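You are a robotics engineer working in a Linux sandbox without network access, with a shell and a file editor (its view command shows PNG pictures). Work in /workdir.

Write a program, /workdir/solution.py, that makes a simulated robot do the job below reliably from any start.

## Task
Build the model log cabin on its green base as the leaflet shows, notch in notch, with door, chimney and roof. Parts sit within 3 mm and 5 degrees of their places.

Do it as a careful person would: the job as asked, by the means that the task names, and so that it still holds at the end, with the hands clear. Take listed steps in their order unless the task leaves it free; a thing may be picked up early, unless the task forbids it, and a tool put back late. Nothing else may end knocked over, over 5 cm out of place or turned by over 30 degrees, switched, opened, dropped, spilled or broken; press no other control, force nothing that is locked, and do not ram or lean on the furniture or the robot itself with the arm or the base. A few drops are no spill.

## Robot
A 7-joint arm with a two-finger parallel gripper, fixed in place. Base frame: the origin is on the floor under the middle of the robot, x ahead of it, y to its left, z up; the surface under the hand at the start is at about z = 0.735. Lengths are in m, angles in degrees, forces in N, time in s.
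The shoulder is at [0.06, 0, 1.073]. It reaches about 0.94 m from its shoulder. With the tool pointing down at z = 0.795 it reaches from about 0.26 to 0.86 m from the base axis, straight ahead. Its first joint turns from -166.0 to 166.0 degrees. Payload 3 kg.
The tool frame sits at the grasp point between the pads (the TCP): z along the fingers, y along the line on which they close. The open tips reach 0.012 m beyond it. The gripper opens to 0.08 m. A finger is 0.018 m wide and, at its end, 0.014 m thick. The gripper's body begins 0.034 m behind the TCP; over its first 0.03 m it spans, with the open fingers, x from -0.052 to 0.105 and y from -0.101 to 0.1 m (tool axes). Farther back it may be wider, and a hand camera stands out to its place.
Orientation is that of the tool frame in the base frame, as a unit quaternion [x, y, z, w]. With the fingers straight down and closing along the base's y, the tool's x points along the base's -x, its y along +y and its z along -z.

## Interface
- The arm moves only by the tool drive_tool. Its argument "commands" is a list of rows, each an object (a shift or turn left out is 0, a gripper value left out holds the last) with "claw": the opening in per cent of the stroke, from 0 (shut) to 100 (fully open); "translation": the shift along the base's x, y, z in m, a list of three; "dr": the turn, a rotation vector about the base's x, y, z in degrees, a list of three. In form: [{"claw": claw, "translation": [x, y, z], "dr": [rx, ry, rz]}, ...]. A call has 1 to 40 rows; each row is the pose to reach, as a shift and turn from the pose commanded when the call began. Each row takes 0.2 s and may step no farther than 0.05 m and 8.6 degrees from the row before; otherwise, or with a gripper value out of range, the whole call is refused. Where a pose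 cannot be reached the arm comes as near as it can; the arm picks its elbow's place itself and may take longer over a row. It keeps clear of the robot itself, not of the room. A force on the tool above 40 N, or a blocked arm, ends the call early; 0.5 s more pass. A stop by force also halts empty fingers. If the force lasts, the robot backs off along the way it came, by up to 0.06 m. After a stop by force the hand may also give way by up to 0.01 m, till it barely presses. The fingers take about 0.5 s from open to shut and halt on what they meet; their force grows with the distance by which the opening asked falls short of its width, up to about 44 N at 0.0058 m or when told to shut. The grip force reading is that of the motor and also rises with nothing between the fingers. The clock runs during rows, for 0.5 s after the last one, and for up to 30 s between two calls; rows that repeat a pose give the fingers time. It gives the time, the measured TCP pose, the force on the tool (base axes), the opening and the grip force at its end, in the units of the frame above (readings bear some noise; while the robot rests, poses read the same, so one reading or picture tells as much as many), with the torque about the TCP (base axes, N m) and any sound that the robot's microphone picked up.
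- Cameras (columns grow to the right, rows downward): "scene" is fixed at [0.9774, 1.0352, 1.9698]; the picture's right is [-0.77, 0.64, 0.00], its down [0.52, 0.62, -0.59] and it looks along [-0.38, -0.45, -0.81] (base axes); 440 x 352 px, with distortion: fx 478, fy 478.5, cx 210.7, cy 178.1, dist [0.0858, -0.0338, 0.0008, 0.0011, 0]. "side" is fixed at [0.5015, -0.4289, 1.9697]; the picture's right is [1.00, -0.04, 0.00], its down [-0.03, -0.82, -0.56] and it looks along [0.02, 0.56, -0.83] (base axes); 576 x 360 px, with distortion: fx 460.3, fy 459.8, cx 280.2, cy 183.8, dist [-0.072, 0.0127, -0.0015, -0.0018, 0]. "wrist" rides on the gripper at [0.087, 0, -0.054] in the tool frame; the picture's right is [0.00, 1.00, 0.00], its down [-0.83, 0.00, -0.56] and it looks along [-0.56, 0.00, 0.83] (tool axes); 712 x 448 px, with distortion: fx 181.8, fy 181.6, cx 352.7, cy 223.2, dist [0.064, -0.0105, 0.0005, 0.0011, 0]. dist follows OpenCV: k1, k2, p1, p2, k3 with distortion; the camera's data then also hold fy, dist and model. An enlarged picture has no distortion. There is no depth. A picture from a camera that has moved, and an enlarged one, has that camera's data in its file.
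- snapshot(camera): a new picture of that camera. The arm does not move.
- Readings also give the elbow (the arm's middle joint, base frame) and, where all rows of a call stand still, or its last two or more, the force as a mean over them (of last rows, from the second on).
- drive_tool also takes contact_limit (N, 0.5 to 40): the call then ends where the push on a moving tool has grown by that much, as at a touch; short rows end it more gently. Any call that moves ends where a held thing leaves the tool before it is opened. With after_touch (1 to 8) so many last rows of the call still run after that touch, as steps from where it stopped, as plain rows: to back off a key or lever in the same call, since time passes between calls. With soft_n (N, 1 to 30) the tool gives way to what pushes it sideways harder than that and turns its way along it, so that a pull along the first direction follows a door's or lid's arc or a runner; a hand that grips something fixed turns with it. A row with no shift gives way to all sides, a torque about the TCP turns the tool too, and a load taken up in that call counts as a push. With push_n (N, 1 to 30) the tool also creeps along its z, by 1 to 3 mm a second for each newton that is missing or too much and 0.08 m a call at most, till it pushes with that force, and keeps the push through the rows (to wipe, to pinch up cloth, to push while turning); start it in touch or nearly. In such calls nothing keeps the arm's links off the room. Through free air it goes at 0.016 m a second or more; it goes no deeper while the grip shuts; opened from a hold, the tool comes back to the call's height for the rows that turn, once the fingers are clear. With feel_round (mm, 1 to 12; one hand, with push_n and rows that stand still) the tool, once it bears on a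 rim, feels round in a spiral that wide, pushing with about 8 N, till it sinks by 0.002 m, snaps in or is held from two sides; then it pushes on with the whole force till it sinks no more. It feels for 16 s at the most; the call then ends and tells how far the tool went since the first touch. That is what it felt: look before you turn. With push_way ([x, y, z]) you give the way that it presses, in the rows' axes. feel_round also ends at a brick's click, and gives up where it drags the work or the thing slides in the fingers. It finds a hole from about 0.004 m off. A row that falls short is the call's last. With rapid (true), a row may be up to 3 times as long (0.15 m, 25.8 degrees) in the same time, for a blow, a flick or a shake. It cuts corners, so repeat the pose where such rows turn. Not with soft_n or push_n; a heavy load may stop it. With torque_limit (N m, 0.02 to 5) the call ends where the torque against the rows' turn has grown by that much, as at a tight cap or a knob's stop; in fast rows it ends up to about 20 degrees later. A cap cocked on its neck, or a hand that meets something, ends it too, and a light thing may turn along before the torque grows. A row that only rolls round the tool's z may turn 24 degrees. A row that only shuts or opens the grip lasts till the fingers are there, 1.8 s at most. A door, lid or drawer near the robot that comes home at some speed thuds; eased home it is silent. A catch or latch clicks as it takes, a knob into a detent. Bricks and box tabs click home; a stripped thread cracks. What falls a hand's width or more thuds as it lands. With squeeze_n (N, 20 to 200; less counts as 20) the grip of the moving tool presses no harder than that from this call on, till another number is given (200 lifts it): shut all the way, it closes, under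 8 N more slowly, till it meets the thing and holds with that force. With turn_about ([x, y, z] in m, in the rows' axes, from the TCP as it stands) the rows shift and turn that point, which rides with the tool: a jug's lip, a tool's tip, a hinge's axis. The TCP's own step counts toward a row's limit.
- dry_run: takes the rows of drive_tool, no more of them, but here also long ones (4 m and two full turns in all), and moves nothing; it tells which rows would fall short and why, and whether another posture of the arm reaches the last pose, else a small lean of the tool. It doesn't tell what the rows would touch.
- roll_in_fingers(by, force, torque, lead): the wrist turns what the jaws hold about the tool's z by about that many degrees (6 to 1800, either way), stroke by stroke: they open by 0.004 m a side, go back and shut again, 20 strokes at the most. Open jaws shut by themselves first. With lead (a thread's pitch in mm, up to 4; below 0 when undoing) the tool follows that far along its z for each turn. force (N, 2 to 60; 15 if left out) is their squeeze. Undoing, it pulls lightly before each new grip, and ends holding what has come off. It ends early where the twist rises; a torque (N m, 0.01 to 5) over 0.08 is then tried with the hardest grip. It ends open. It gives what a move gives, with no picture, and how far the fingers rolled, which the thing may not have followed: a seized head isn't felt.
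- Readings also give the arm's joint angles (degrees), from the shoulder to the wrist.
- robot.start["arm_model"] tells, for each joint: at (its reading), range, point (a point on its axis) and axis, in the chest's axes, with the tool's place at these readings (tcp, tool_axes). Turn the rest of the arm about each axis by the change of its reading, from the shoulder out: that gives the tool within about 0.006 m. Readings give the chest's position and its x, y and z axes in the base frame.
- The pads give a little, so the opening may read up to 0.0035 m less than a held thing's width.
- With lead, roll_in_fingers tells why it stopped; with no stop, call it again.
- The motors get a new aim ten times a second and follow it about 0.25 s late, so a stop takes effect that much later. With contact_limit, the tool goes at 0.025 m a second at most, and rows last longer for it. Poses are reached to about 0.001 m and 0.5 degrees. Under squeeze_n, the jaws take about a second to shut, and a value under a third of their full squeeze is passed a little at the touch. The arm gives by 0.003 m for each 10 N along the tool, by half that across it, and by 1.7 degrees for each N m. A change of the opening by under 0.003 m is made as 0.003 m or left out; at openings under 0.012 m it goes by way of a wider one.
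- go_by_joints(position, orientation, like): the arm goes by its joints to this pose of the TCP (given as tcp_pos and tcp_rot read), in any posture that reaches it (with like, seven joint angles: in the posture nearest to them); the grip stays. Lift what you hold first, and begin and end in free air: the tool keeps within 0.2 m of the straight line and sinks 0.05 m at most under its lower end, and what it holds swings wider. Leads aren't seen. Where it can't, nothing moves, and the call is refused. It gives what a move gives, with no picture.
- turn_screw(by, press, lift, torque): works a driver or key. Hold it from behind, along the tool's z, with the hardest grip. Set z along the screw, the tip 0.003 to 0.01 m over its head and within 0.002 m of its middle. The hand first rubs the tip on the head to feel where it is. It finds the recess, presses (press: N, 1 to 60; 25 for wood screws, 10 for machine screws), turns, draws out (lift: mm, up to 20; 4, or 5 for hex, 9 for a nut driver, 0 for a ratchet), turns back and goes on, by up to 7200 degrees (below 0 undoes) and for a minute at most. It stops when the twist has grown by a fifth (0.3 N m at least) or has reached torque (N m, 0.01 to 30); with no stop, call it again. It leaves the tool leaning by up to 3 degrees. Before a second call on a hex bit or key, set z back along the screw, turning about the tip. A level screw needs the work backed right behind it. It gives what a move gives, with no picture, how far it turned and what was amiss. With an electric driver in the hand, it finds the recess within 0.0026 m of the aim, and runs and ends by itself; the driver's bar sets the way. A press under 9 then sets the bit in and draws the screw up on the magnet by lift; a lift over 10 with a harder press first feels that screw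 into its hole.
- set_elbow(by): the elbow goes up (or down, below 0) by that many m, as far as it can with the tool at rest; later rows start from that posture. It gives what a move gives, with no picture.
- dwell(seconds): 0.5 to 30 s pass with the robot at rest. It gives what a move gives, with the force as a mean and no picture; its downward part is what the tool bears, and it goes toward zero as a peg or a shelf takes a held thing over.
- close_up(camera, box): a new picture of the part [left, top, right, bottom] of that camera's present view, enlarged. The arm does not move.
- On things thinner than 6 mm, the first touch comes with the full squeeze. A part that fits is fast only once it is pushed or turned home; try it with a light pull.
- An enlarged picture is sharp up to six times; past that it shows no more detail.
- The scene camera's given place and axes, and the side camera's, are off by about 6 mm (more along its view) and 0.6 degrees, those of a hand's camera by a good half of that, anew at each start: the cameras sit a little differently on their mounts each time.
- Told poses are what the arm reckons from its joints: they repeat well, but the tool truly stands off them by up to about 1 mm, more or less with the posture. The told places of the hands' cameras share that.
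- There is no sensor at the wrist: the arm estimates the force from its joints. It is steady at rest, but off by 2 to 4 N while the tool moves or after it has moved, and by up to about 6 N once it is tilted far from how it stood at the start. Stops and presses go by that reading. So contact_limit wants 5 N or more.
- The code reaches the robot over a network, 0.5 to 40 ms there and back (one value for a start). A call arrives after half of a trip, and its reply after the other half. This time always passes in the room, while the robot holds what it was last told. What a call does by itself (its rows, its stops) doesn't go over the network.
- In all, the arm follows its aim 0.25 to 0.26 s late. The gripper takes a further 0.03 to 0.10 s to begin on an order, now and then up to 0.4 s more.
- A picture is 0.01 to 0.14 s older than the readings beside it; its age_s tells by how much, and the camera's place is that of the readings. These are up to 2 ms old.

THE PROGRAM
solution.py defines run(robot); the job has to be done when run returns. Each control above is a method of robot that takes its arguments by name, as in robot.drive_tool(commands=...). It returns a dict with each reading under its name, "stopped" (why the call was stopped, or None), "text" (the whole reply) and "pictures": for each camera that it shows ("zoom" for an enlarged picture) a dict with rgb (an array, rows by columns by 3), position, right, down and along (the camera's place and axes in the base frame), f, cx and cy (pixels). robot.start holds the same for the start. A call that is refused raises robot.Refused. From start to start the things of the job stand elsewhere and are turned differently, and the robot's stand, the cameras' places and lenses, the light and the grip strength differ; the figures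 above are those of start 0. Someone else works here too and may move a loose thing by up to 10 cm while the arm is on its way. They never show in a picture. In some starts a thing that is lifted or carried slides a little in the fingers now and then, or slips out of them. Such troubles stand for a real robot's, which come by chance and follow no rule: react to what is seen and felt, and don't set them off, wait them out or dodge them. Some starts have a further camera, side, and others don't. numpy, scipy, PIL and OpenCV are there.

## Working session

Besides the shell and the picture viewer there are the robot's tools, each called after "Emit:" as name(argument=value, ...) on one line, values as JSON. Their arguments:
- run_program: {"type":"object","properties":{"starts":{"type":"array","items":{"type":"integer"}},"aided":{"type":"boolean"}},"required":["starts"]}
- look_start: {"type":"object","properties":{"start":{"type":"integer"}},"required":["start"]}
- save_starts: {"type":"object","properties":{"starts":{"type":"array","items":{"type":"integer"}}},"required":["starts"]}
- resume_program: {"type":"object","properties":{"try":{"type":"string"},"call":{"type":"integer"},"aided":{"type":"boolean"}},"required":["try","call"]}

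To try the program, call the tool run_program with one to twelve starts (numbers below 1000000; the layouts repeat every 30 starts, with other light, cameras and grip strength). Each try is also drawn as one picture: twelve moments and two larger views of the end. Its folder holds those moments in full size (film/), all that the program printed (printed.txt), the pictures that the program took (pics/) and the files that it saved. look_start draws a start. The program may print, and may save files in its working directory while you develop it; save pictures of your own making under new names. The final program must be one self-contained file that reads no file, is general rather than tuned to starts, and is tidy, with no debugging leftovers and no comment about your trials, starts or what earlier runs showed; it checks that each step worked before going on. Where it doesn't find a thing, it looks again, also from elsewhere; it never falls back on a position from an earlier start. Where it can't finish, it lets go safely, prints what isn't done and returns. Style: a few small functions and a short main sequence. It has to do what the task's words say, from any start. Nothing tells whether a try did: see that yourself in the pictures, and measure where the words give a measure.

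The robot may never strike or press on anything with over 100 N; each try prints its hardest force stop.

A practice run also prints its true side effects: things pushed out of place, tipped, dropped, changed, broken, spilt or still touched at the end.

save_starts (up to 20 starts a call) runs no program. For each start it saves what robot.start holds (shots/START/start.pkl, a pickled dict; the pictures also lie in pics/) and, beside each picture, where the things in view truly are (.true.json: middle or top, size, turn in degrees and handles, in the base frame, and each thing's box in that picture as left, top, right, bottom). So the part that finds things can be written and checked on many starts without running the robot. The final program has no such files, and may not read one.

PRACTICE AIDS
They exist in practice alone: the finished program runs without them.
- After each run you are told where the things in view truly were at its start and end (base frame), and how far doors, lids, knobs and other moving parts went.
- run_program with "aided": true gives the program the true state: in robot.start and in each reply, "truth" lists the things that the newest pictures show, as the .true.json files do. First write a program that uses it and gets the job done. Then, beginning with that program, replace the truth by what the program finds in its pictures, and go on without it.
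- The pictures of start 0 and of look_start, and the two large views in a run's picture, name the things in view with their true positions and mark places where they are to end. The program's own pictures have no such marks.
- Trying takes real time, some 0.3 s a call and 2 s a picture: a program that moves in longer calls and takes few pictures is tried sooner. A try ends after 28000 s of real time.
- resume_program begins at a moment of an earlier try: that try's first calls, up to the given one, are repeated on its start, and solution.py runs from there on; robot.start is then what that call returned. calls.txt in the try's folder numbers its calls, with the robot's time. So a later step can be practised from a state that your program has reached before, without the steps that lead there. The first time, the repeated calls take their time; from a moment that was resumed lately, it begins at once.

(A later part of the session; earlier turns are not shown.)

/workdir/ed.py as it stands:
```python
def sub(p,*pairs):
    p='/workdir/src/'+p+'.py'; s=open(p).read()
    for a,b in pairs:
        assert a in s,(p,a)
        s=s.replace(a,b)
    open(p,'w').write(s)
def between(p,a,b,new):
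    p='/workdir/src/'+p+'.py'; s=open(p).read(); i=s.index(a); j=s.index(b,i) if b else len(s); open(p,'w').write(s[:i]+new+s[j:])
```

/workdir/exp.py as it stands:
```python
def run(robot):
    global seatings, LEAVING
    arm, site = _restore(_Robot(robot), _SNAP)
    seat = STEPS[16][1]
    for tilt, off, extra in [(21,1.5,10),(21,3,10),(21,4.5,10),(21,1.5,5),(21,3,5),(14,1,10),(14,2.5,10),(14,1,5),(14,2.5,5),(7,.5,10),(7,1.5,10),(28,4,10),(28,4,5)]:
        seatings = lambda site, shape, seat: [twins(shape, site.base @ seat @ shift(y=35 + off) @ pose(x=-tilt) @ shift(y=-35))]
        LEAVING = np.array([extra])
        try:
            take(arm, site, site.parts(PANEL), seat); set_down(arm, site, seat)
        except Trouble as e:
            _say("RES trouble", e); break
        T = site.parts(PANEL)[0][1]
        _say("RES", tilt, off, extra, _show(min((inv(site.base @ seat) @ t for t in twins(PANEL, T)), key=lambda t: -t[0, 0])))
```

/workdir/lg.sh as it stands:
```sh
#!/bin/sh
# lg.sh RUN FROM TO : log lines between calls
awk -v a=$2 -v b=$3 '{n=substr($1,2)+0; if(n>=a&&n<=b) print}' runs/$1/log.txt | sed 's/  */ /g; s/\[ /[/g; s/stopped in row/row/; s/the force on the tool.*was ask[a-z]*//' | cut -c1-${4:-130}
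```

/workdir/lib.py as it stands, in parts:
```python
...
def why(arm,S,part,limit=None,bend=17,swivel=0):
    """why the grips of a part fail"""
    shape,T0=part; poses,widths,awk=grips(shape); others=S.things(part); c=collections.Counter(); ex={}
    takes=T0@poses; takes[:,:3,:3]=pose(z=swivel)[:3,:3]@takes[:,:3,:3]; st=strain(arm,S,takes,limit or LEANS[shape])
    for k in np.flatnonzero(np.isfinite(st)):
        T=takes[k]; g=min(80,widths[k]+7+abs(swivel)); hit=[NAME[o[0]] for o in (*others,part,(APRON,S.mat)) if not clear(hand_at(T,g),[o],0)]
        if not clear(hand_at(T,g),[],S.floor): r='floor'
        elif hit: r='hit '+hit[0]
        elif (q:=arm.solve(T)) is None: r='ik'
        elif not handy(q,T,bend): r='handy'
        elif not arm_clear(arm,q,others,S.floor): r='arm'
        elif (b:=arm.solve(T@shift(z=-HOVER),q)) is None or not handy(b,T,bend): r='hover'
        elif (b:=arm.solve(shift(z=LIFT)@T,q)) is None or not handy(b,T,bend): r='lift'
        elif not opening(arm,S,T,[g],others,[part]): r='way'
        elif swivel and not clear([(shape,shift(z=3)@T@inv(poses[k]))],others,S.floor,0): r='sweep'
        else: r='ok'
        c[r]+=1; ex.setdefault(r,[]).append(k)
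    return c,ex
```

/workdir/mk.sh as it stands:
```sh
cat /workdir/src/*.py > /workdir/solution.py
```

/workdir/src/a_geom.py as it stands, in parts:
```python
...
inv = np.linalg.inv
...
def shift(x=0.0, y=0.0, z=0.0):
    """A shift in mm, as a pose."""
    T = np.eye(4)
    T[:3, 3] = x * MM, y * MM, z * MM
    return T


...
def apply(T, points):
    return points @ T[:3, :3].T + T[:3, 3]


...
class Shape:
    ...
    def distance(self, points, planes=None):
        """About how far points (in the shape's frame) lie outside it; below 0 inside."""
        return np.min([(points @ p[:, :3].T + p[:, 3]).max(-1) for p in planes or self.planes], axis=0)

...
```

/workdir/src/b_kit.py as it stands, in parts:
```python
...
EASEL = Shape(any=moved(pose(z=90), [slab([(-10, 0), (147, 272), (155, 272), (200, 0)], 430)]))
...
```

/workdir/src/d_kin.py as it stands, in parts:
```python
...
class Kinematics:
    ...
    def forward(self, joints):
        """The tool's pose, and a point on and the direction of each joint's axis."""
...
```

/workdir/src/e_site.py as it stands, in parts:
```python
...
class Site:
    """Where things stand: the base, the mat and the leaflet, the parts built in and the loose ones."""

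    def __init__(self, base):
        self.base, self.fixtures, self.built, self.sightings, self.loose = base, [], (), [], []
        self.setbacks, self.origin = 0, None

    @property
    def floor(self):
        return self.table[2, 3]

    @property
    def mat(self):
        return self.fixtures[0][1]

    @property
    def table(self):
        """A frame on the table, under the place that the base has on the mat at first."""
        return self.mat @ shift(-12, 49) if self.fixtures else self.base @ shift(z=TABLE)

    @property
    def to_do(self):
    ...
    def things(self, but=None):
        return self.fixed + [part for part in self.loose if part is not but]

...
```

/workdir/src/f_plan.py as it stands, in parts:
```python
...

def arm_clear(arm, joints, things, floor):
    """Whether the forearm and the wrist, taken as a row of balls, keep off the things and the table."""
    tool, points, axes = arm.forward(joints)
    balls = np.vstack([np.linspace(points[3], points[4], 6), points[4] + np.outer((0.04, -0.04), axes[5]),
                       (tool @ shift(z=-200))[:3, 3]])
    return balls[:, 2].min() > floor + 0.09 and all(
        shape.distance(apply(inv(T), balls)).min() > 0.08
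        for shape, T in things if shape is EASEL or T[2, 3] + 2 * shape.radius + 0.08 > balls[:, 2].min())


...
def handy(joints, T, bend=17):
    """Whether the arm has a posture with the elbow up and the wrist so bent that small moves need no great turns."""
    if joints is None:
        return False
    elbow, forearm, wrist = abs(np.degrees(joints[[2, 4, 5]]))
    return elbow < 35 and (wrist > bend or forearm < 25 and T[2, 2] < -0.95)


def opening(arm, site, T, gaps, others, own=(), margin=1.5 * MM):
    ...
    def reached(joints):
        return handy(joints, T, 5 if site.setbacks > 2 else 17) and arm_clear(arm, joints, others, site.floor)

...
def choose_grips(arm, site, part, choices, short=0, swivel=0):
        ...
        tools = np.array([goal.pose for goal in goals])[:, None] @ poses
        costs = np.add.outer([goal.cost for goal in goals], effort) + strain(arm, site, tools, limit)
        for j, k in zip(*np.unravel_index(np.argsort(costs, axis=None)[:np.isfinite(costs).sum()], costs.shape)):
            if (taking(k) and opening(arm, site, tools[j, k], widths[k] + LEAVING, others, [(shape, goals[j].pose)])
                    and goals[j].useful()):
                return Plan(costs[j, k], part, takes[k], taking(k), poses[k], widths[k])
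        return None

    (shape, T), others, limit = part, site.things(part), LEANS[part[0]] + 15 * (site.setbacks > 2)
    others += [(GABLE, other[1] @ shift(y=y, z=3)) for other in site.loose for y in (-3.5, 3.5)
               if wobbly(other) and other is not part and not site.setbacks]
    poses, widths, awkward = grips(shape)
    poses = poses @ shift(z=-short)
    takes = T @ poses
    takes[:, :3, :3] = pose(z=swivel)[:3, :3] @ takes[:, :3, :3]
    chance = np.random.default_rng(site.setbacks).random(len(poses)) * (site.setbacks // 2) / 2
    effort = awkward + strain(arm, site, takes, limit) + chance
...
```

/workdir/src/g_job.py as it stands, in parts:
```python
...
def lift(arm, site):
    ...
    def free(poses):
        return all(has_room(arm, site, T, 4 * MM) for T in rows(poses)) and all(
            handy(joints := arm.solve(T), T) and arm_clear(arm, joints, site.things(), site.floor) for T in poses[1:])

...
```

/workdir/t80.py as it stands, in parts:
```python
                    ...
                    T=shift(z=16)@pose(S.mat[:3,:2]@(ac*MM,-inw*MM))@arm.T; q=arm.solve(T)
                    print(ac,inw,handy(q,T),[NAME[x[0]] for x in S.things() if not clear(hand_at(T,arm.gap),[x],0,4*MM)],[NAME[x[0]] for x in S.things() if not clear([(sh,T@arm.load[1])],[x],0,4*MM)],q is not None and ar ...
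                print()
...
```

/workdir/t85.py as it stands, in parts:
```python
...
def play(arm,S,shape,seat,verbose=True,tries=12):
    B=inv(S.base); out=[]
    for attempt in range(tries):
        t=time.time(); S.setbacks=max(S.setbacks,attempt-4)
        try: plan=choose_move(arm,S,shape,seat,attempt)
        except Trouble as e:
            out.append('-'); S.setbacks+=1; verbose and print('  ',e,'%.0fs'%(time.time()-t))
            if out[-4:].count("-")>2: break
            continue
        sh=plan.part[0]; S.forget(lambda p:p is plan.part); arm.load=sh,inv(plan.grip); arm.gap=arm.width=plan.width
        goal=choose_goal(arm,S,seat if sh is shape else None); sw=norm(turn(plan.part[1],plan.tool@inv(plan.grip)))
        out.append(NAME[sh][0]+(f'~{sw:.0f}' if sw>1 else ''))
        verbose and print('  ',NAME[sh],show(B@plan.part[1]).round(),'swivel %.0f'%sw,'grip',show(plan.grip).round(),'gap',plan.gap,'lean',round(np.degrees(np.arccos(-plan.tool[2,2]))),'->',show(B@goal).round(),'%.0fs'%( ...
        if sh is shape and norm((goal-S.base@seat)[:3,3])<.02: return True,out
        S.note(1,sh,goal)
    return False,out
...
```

```bash
cd /workdir && export OMP_NUM_THREADS=1 OPENBLAS_NUM_THREADS=1 && cat > tmp/e.py <<'E'
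from ed import *
sub('f_plan',('''def arm_clear(arm, joints, things, floor):
    """Whether the forearm and the wrist, taken as a row of balls, keep off the things and the table."""
    tool, points, axes = arm.forward(joints)
    balls = np.vstack([np.linspace(points[3], points[4], 6), points[4] + np.outer((0.04, -0.04), axes[5]),
                       (tool @ shift(z=-200))[:3, 3]])
    return balls[:, 2].min() > floor + 0.09 and all(
        shape.distance(apply(inv(T), balls)).min() > 0.08
        for shape, T in things if shape is EASEL or T[2, 3] + 2 * shape.radius + 0.08 > balls[:, 2].min())
''','''def arm_clear(arm, site, joints, things):
    """Whether the forearm and the wrist, taken as a row of balls, keep off the things and the table."""
    (tool, points, axes), radius = arm.forward(joints), 0.065 if site.stuck else 0.08
    balls = np.vstack([np.linspace(points[3], points[4], 6), points[4] + np.outer((1, -1), (0.12 - radius) * axes[5]),
                       (tool @ shift(z=-200))[:3, 3]])
    return balls[:, 2].min() > site.floor + 0.09 and all(
        shape.distance(apply(inv(T), balls)).min() > (0.08 if shape is EASEL else radius)
        for shape, T in things if shape is EASEL or T[2, 3] + 2 * shape.radius + radius > balls[:, 2].min())
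'''),
('''        return handy(joints, T, 5 if site.setbacks > 2 else 17) and arm_clear(arm, joints, others, site.floor)''',
'''        return handy(joints, T, 5 if site.stuck else 17) and arm_clear(arm, site, joints, others)'''),
('LEANS[part[0]] + 15 * (site.setbacks > 2)','LEANS[part[0]] + 15 * site.stuck'),
('arm_clear(arm, joints, site.things(), site.floor)','arm_clear(arm, site, joints, site.things())'))
sub('g_job',('arm_clear(arm, joints, site.things(), site.floor)','arm_clear(arm, site, joints, site.things())'))
sub('e_site',('''    @property
    def floor(self):''','''    @property
    def stuck(self):
        """Whether the present step has failed so often that narrower margins are worth the risk."""
        return self.setbacks > 2

    @property
    def floor(self):'''))
E
PYTHONPATH=. python tmp/e.py; sed -i 's/arm_clear(arm,q,others,S.floor)/arm_clear(arm,S,q,others)/' lib.py; sed -i 's/arm_clear(arm,q,S.things(),S.floor)/arm_clear(arm,S,q,S.things())/' t80.py; sed -i 's/if out\[-4:\].count("-")>2: break/if out[-5:].count("-")>3: break/' t85.py; python t85.py 057_start21; cat mkres.py; ./lg.sh 057_start21 339 470 170 | grep -v "shows\|base"
```

```text
057_start21
   no gable can be gripped 13s
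   no gable can be gripped 13s
   no gable can be gripped 12s
   GABLE [252. 119. -15.  96.   0. 180.] swivel 0 grip [ 78.  11.   4. -90.   0. 180.] gap 47.5 lean 6 -> [-239.  -33.   65. -159.  -90.   38.] 14s
   GABLE [-239.  -33.   65. -159.  -90.   38.] swivel 0 grip [  3.   0.  34. 180. -45. 180.] gap 30.5 lean 45 -> [-60.   0.  74.   0.   0.  90.] 0s
# mkres.py RUN CALLS [exp.py]: solution.py that resumes at the snapshot taken at that call; no CALLS lists them
import sys,pickle,glob,base64
run=sys.argv[1]; snaps=pickle.load(open(f'runs/{run}/snaps.pkl','rb'))
if len(sys.argv)==2: print([(s['calls'],s['built']) for s in snaps if s['what']=='make room']); sys.exit()
snap=[s for s in snaps if s['calls']<=int(sys.argv[2])][-1]
src=''.join(open(f).read() for f in sorted(glob.glob('src/*.py')))
src+=f'\n\nimport base64\n_SNAP=_pickle.loads(base64.b64decode({base64.b64encode(pickle.dumps(snap))!r}))\n'
src+=open(sys.argv[3]).read() if len(sys.argv)>3 else '''
def run(robot):
    arm, site = _restore(_Robot(robot), _SNAP)
    try:
        build(arm, site)
    except Trouble as e:
        print('Not done', e)
    withdraw(arm, site)
'''
open('solution.py','w').write(src); print(snap['calls'],snap['built'])
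c339 Trying again: the fingers missed the door
c352 sight door 0.67 [-231.4 -48.4 -15.2 88.3 -0. -0.1] pic90
c354 take door 0 [-231.3 -99.9 -0.7 -180. -1.7 -90.4] [0. 13.5 52. 90. -90. 0. ] 
c357 load door 0.78 [-231.6 -48.2 26.2 89. 0. -0.3] [0.1 0.3 -0.4 -0.1 -0.8 -0. ] pic91
c364 load door 0.71 [254.1 -72.8 11.6 90.7 -0.2 -0.1] [0.2 -0.2 0.2 0.3 -0.4 -0. ] pic92
c367 down door 0 [254.1 -73. -13.1 89.8 -0.1 -0.6] [-0.1 0.1 -0.8 0.1 0.2 0.3] 
c370 seated door 0.76 [254. -73.4 -14.2 88.7 -0.2 -0.6] [0.2 -0.5 0.4 -1.3 -0.3 0.2] pic93
c376 sight door 0.75 [254.3 -73. -15.8 89.2 -0.3 -0.5] pic94
c378 sight door 0.74 [254.2 -73.3 -15.1 88.5 -0.2 -0.6] pic95
c380 take door 0 [253.8 -130.1 1.7 179.9 -43.6 89.3] [0. 15.2 57.6 -180. 45. 90. ] 
c383 load door 0.76 [214. -50.9 25.2 90.2 -0.2 0.3] [-0.9 0.2 0.6 0.8 1.8 -0.7] pic96
c383 Trying again: there is no free way
c400 sight door 0.8 [252.6 -72.3 -14.9 88.3 -0.2 0.5] pic99
c402 take door 0 [252.4 -124.1 0.4 -179.9 -1.3 -89.6] [0. 13.5 52. 90. -90. 0. ] 
c405 load door 0.73 [252.6 -50.5 25.3 89.1 -0. -0.1] [-0.3 0.2 0.5 -0.1 -0.3 0.5] pic100
c408 load door 0.71 [254.4 -73.4 11. 89.9 0.2 -0.2] [-0.2 -0.2 -0.1 -0.3 -0.2 0. ] pic101
c411 down door 0 [254.6 -72.5 -12.6 90.1 -0.1 -0.6] [-0.5 -0.4 -1. 0.1 -0.1 0.3] 
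c414 seated door 0.78 [254.8 -73.3 -14.5 88.5 -0.3 -0.4] [1. -0.8 0.3 -1.5 -0.2 0.3] pic102
c434 sight door 0.75 [255.2 -72.7 -15.4 88.9 -0. -0.4] pic109
c436 sight door 0.74 [255.1 -73. -15.2 88.5 -0.1 -0.4] pic110
c438 take door 0 [254.9 -130.3 1.8 -180. -43.6 89.5] [0. 15.2 57.6 -180. 45. 90. ] 
c441 load door 0.76 [214.5 -50.5 25.1 90.1 -0.2 0.4] [-0.6 0.3 0.9 0.6 1.7 -0.4] pic111
c441 Trying again: there is no free way
c449 load door 0.69 [-229.2 -32.8 2.7 -0.8 -0.6 -30. ] [3.2 -0.6 1.9 -0.7 -0.8 0.3] pic112
c451 load door 0.74 [-229.8 -33. 8. -0.7 -0.2 -30.3] [0.3 0.3 -0.3 0.1 -0.6 0.2] pic113
c454 down door 0 [-229.8 -32.9 -17.8 -0. 0.1 -30.3] [-0.3 0.5 0. 0.1 -0. -0. ] 
c457 seated door 0.77 [-230.6 -32.8 -18.3 -1.6 0. -30.2] [-0.4 -0.5 -0.3 -1.6 0. -0. ] pic114
c462 sight door 0.79 [-229.7 -32. -18.4 -0.4 -0.1 -30.2] pic115
c464 take door 0 [-225.1 -22.8 37.6 179.8 0.6 59.6] [-0. 9.5 56. 180. 0. 90. ] 
c466 ! drive_tool row 5: the held thing left the tool; the commanded pose is [-0.6, 0.2, 0.8] 0.0 []
c466 Trying again: the door slipped out of the fingers
```

```bash
cd /workdir && python mkres.py 057_start21 && python mkres.py 057_start21 540 && sed -n 536,541p runs/057_start21/calls.txt | cut -c1-150
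```

```text
[(32, 0), (54, 1), (76, 2), (96, 3), (121, 4), (146, 5), (184, 6), (209, 7), (235, 8), (254, 9), (276, 10), (331, 11), (501, 12), (538, 13)]
538 13
536 824.2 s drive_tool
537 825.5 s drive_tool
538 825.5 s close_up
539 841.3 s drive_tool
540 842.6 s drive_tool
541 844.2 s go_by_joints
```

Emit:
resume_program(try="057_start21", call=538, aided=true)

```text
start 21: the program ran to its end; ended at 1143 s after 164 calls; force stops 0; side effects: none; picture: runs/058_start21/film.png
truly, at the start (base frame, m): model cabin base middle [0.541, 0.348, 0.759], turned -45.0 degrees; long toy log middle [0.275, 0.281, 0.747], turned 134.0 degrees; long toy log middle [0.285, 0.433, 0.756], turned -45.0 degrees; short toy log middle [0.589, 0.059, 0.756], turned -45.0 degrees; short toy log middle [0.624, 0.094, 0.756], turned -45.0 degrees; long toy log middle [0.32, 0.469, 0.756], turned -45.0 degrees; long toy log middle [0.356, 0.504, 0.756], turned -45.0 degrees; short toy log middle [0.66, 0.129, 0.756], turned -45.0 degrees; short toy log middle [0.695, 0.165, 0.756], turned -45.0 degrees; long toy log middle [0.391, 0.54, 0.756], turned -45.0 degrees; long toy log middle [0.392, 0.674, 0.747], turned -44.0 degrees; toy gable middle [0.73, 0.2, 0.775], turned -45.0 degrees; toy roof panel middle [0.188, 0.613, 0.752], turned 139.0 degrees; toy gable middle [0.766, 0.235, 0.775], turned -45.0 degrees; toy roof panel middle [0.735, -0.066, 0.753], turned -99.0 degrees; toy ridge pole middle [0.426, 0.235, 0.752], turned -45.0 degrees
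truly, at the end (base frame, m): model cabin base middle [0.541, 0.348, 0.759], turned -45.0 degrees; long toy log middle [0.562, 0.39, 0.799], turned 135.0 degrees; long toy log middle [0.499, 0.325, 0.774], turned -45.0 degrees; short toy log middle [0.488, 0.4, 0.811], turned 45.0 degrees; short toy log middle [0.488, 0.4, 0.786], turned -135.0 degrees; long toy log middle [0.563, 0.389, 0.774], turned -45.0 degrees; long toy log middle [0.499, 0.326, 0.799], turned -45.0 degrees; short toy log middle [0.574, 0.315, 0.811], turned -135.0 degrees; short toy log middle [0.573, 0.316, 0.786], turned -135.0 degrees; long toy log middle [0.563, 0.389, 0.823], turned -45.0 degrees; long toy log middle [0.499, 0.325, 0.823], turned -45.0 degrees; toy gable middle [0.574, 0.314, 0.855], turned -135.0 degrees; toy roof panel middle [0.564, 0.391, 0.872], turned 135.0 degrees; toy gable middle [0.489, 0.399, 0.855], turned -135.0 degrees; toy roof panel middle [0.498, 0.324, 0.872], turned -45.0 degrees; toy ridge pole middle [0.532, 0.356, 0.883], turned -45.0 degrees
Trying again: no gable can be gripped
Trying again: no gable can be gripped
Trying again: no gable can be gripped
```

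```bash
cd /workdir && export OMP_NUM_THREADS=1 OPENBLAS_NUM_THREADS=1 && (python t80.py $(seq 0 14) > tmp/a.txt & python t80.py $(seq 15 29) > tmp/b.txt; wait); cat tmp/a.txt tmp/b.txt | cut -c1-200; sh mk.sh
```

```text
0 9s 4:LONG[-394, 135]>[-394, 116] [5 RIDGE [11, -160]->[-245, -89] 0] 5:LONG[-228, -170]>[-228, -139]
1 7s [5 RIDGE [11, -160]->[-368, -97] -90]
2 7s [2 RIDGE [31, -166]->[-235, -89] 180] 4:LONG[-229, -169]>[-229, -139] 9:LONG[-360, 97]>[-360, 86]
3 6s 6:RIDGE[-20, -183]>[-20, -183] [6 RIDGE [-20, -183]->[-308, -97] 90]
4 9s 0:LONG[-313, 141]>[-313, 116] [1 RIDGE [2, -236]->[-348, -65] -90]
5 7s [1 RIDGE [-31, -221]->[-358, -65] -90] 4:LONG[-300, 166]>[-300, 146]
6 7s 0:LONG[-281, 144]>[-281, 144] [3 RIDGE [-66, -174]->[-358, -65] -90]
7 7s 0:LONG[-291, 155]>[-291, 131] [5 RIDGE [12, -160]->[-225, -69] 0]
8 6s 5:RIDGE[-34, -193]>[-34, -139] [5 RIDGE [-34, -193]->[-228, -97] 90] 9:LONG[-339, 178]>[-299, 146]
9 10s 0:LONG[-282, 171]>[-282, 146] 9:RIDGE[-40, -166]>[-40, -154] [9 RIDGE [-40, -166]->[-358, -97] -90]
10 8s 3:RIDGE[-37, -185]>[-37, -139] [3 RIDGE [-37, -185]->[-255, -119] 0] 8:LONG[-237, -214]>[-237, -154] 9:LONG[-396, 151]>[-396, 86]
11 9s 0:LONG[-261, 177]>[-261, 146] 14:RIDGE[-124, -221]>[-244, -154]
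12 8s 1:RIDGE[23, -236]>[23, -139] [1 RIDGE [23, -236]->[-235, -69] 180]
13 9s [5 RIDGE [12, -160]->[392, -1] -90]
14 10s [2 RIDGE [10, -183]->[-368, -86] -90] 2:SHORT[262, -197]>[262, -169] 3:gap<9 c3.5 lean0 x66 9:LONG[-425, 171]>[-425, 171]
15 8s 0:LONG[-237, 119]>[-237, 86] 1:LONG[-395, 141]>[-315, 56] [3 RIDGE [-17, -190]->[382, -1] -90]
16 8s [1 RIDGE [-36, -221]->[-358, -76] 90]
17 6s [5 RIDGE [12, -160]->[-358, -76] -90]
18 7s 0:LONG[-299, 157]>[-299, 116] [5 RIDGE [11, -160]->[-225, -79] 0]
19 8s 0:LONG[-250, 176]>[-250, 161] 9:RIDGE[-52, -194]>[-92, -154] [9 RIDGE [-52, -194]->[-228, -97] -90]
20 8s [3 RIDGE [-32, -168]->[382, -1] -90]
21 7s [5 RIDGE [12, -161]->[-225, -139] 0] 9:LONG[-322, 125]>[-242, 56]
22 7s [5 RIDGE [-27, -166]->[372, -22] 90] 9:LONG[-330, 205]>[-330, 116]
23 8s 1:gap<9 c3.8 lean0 x-50 [1 RIDGE [-25, -221]->[-225, -69] 0] 9:gap<9 c3.5 lean0 x-81 9:LONG[-247, 121]>[-287, 86]
24 6s 0:LONG[-392, 133]>[-392, 133] 5:gap<9 c3.8 lean5 x0 [5 RIDGE [-18, -186]->[362, -1] -90]
25 7s 0:LONG[-273, 162]>[-273, 146] [5 RIDGE [12, -160]->[-266, -109] 0] 7:SHORT[328, -180]>[328, -169]
26 6s [5 RIDGE [12, -160]->[-348, -65] -90] 9:LONG[-390, 192]>[-390, 176]
27 6s [2 RIDGE [4, -173]->[-368, -86] -90]
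28 9s 1:gap<9 c3.7 lean5 x-0 [1 RIDGE [30, -241]->[-225, -69] 180]
29 14s [5 RIDGE [12, -160]->[-358, -97] -90] 8:LONG[-326, 135]>[-326, 86]
```

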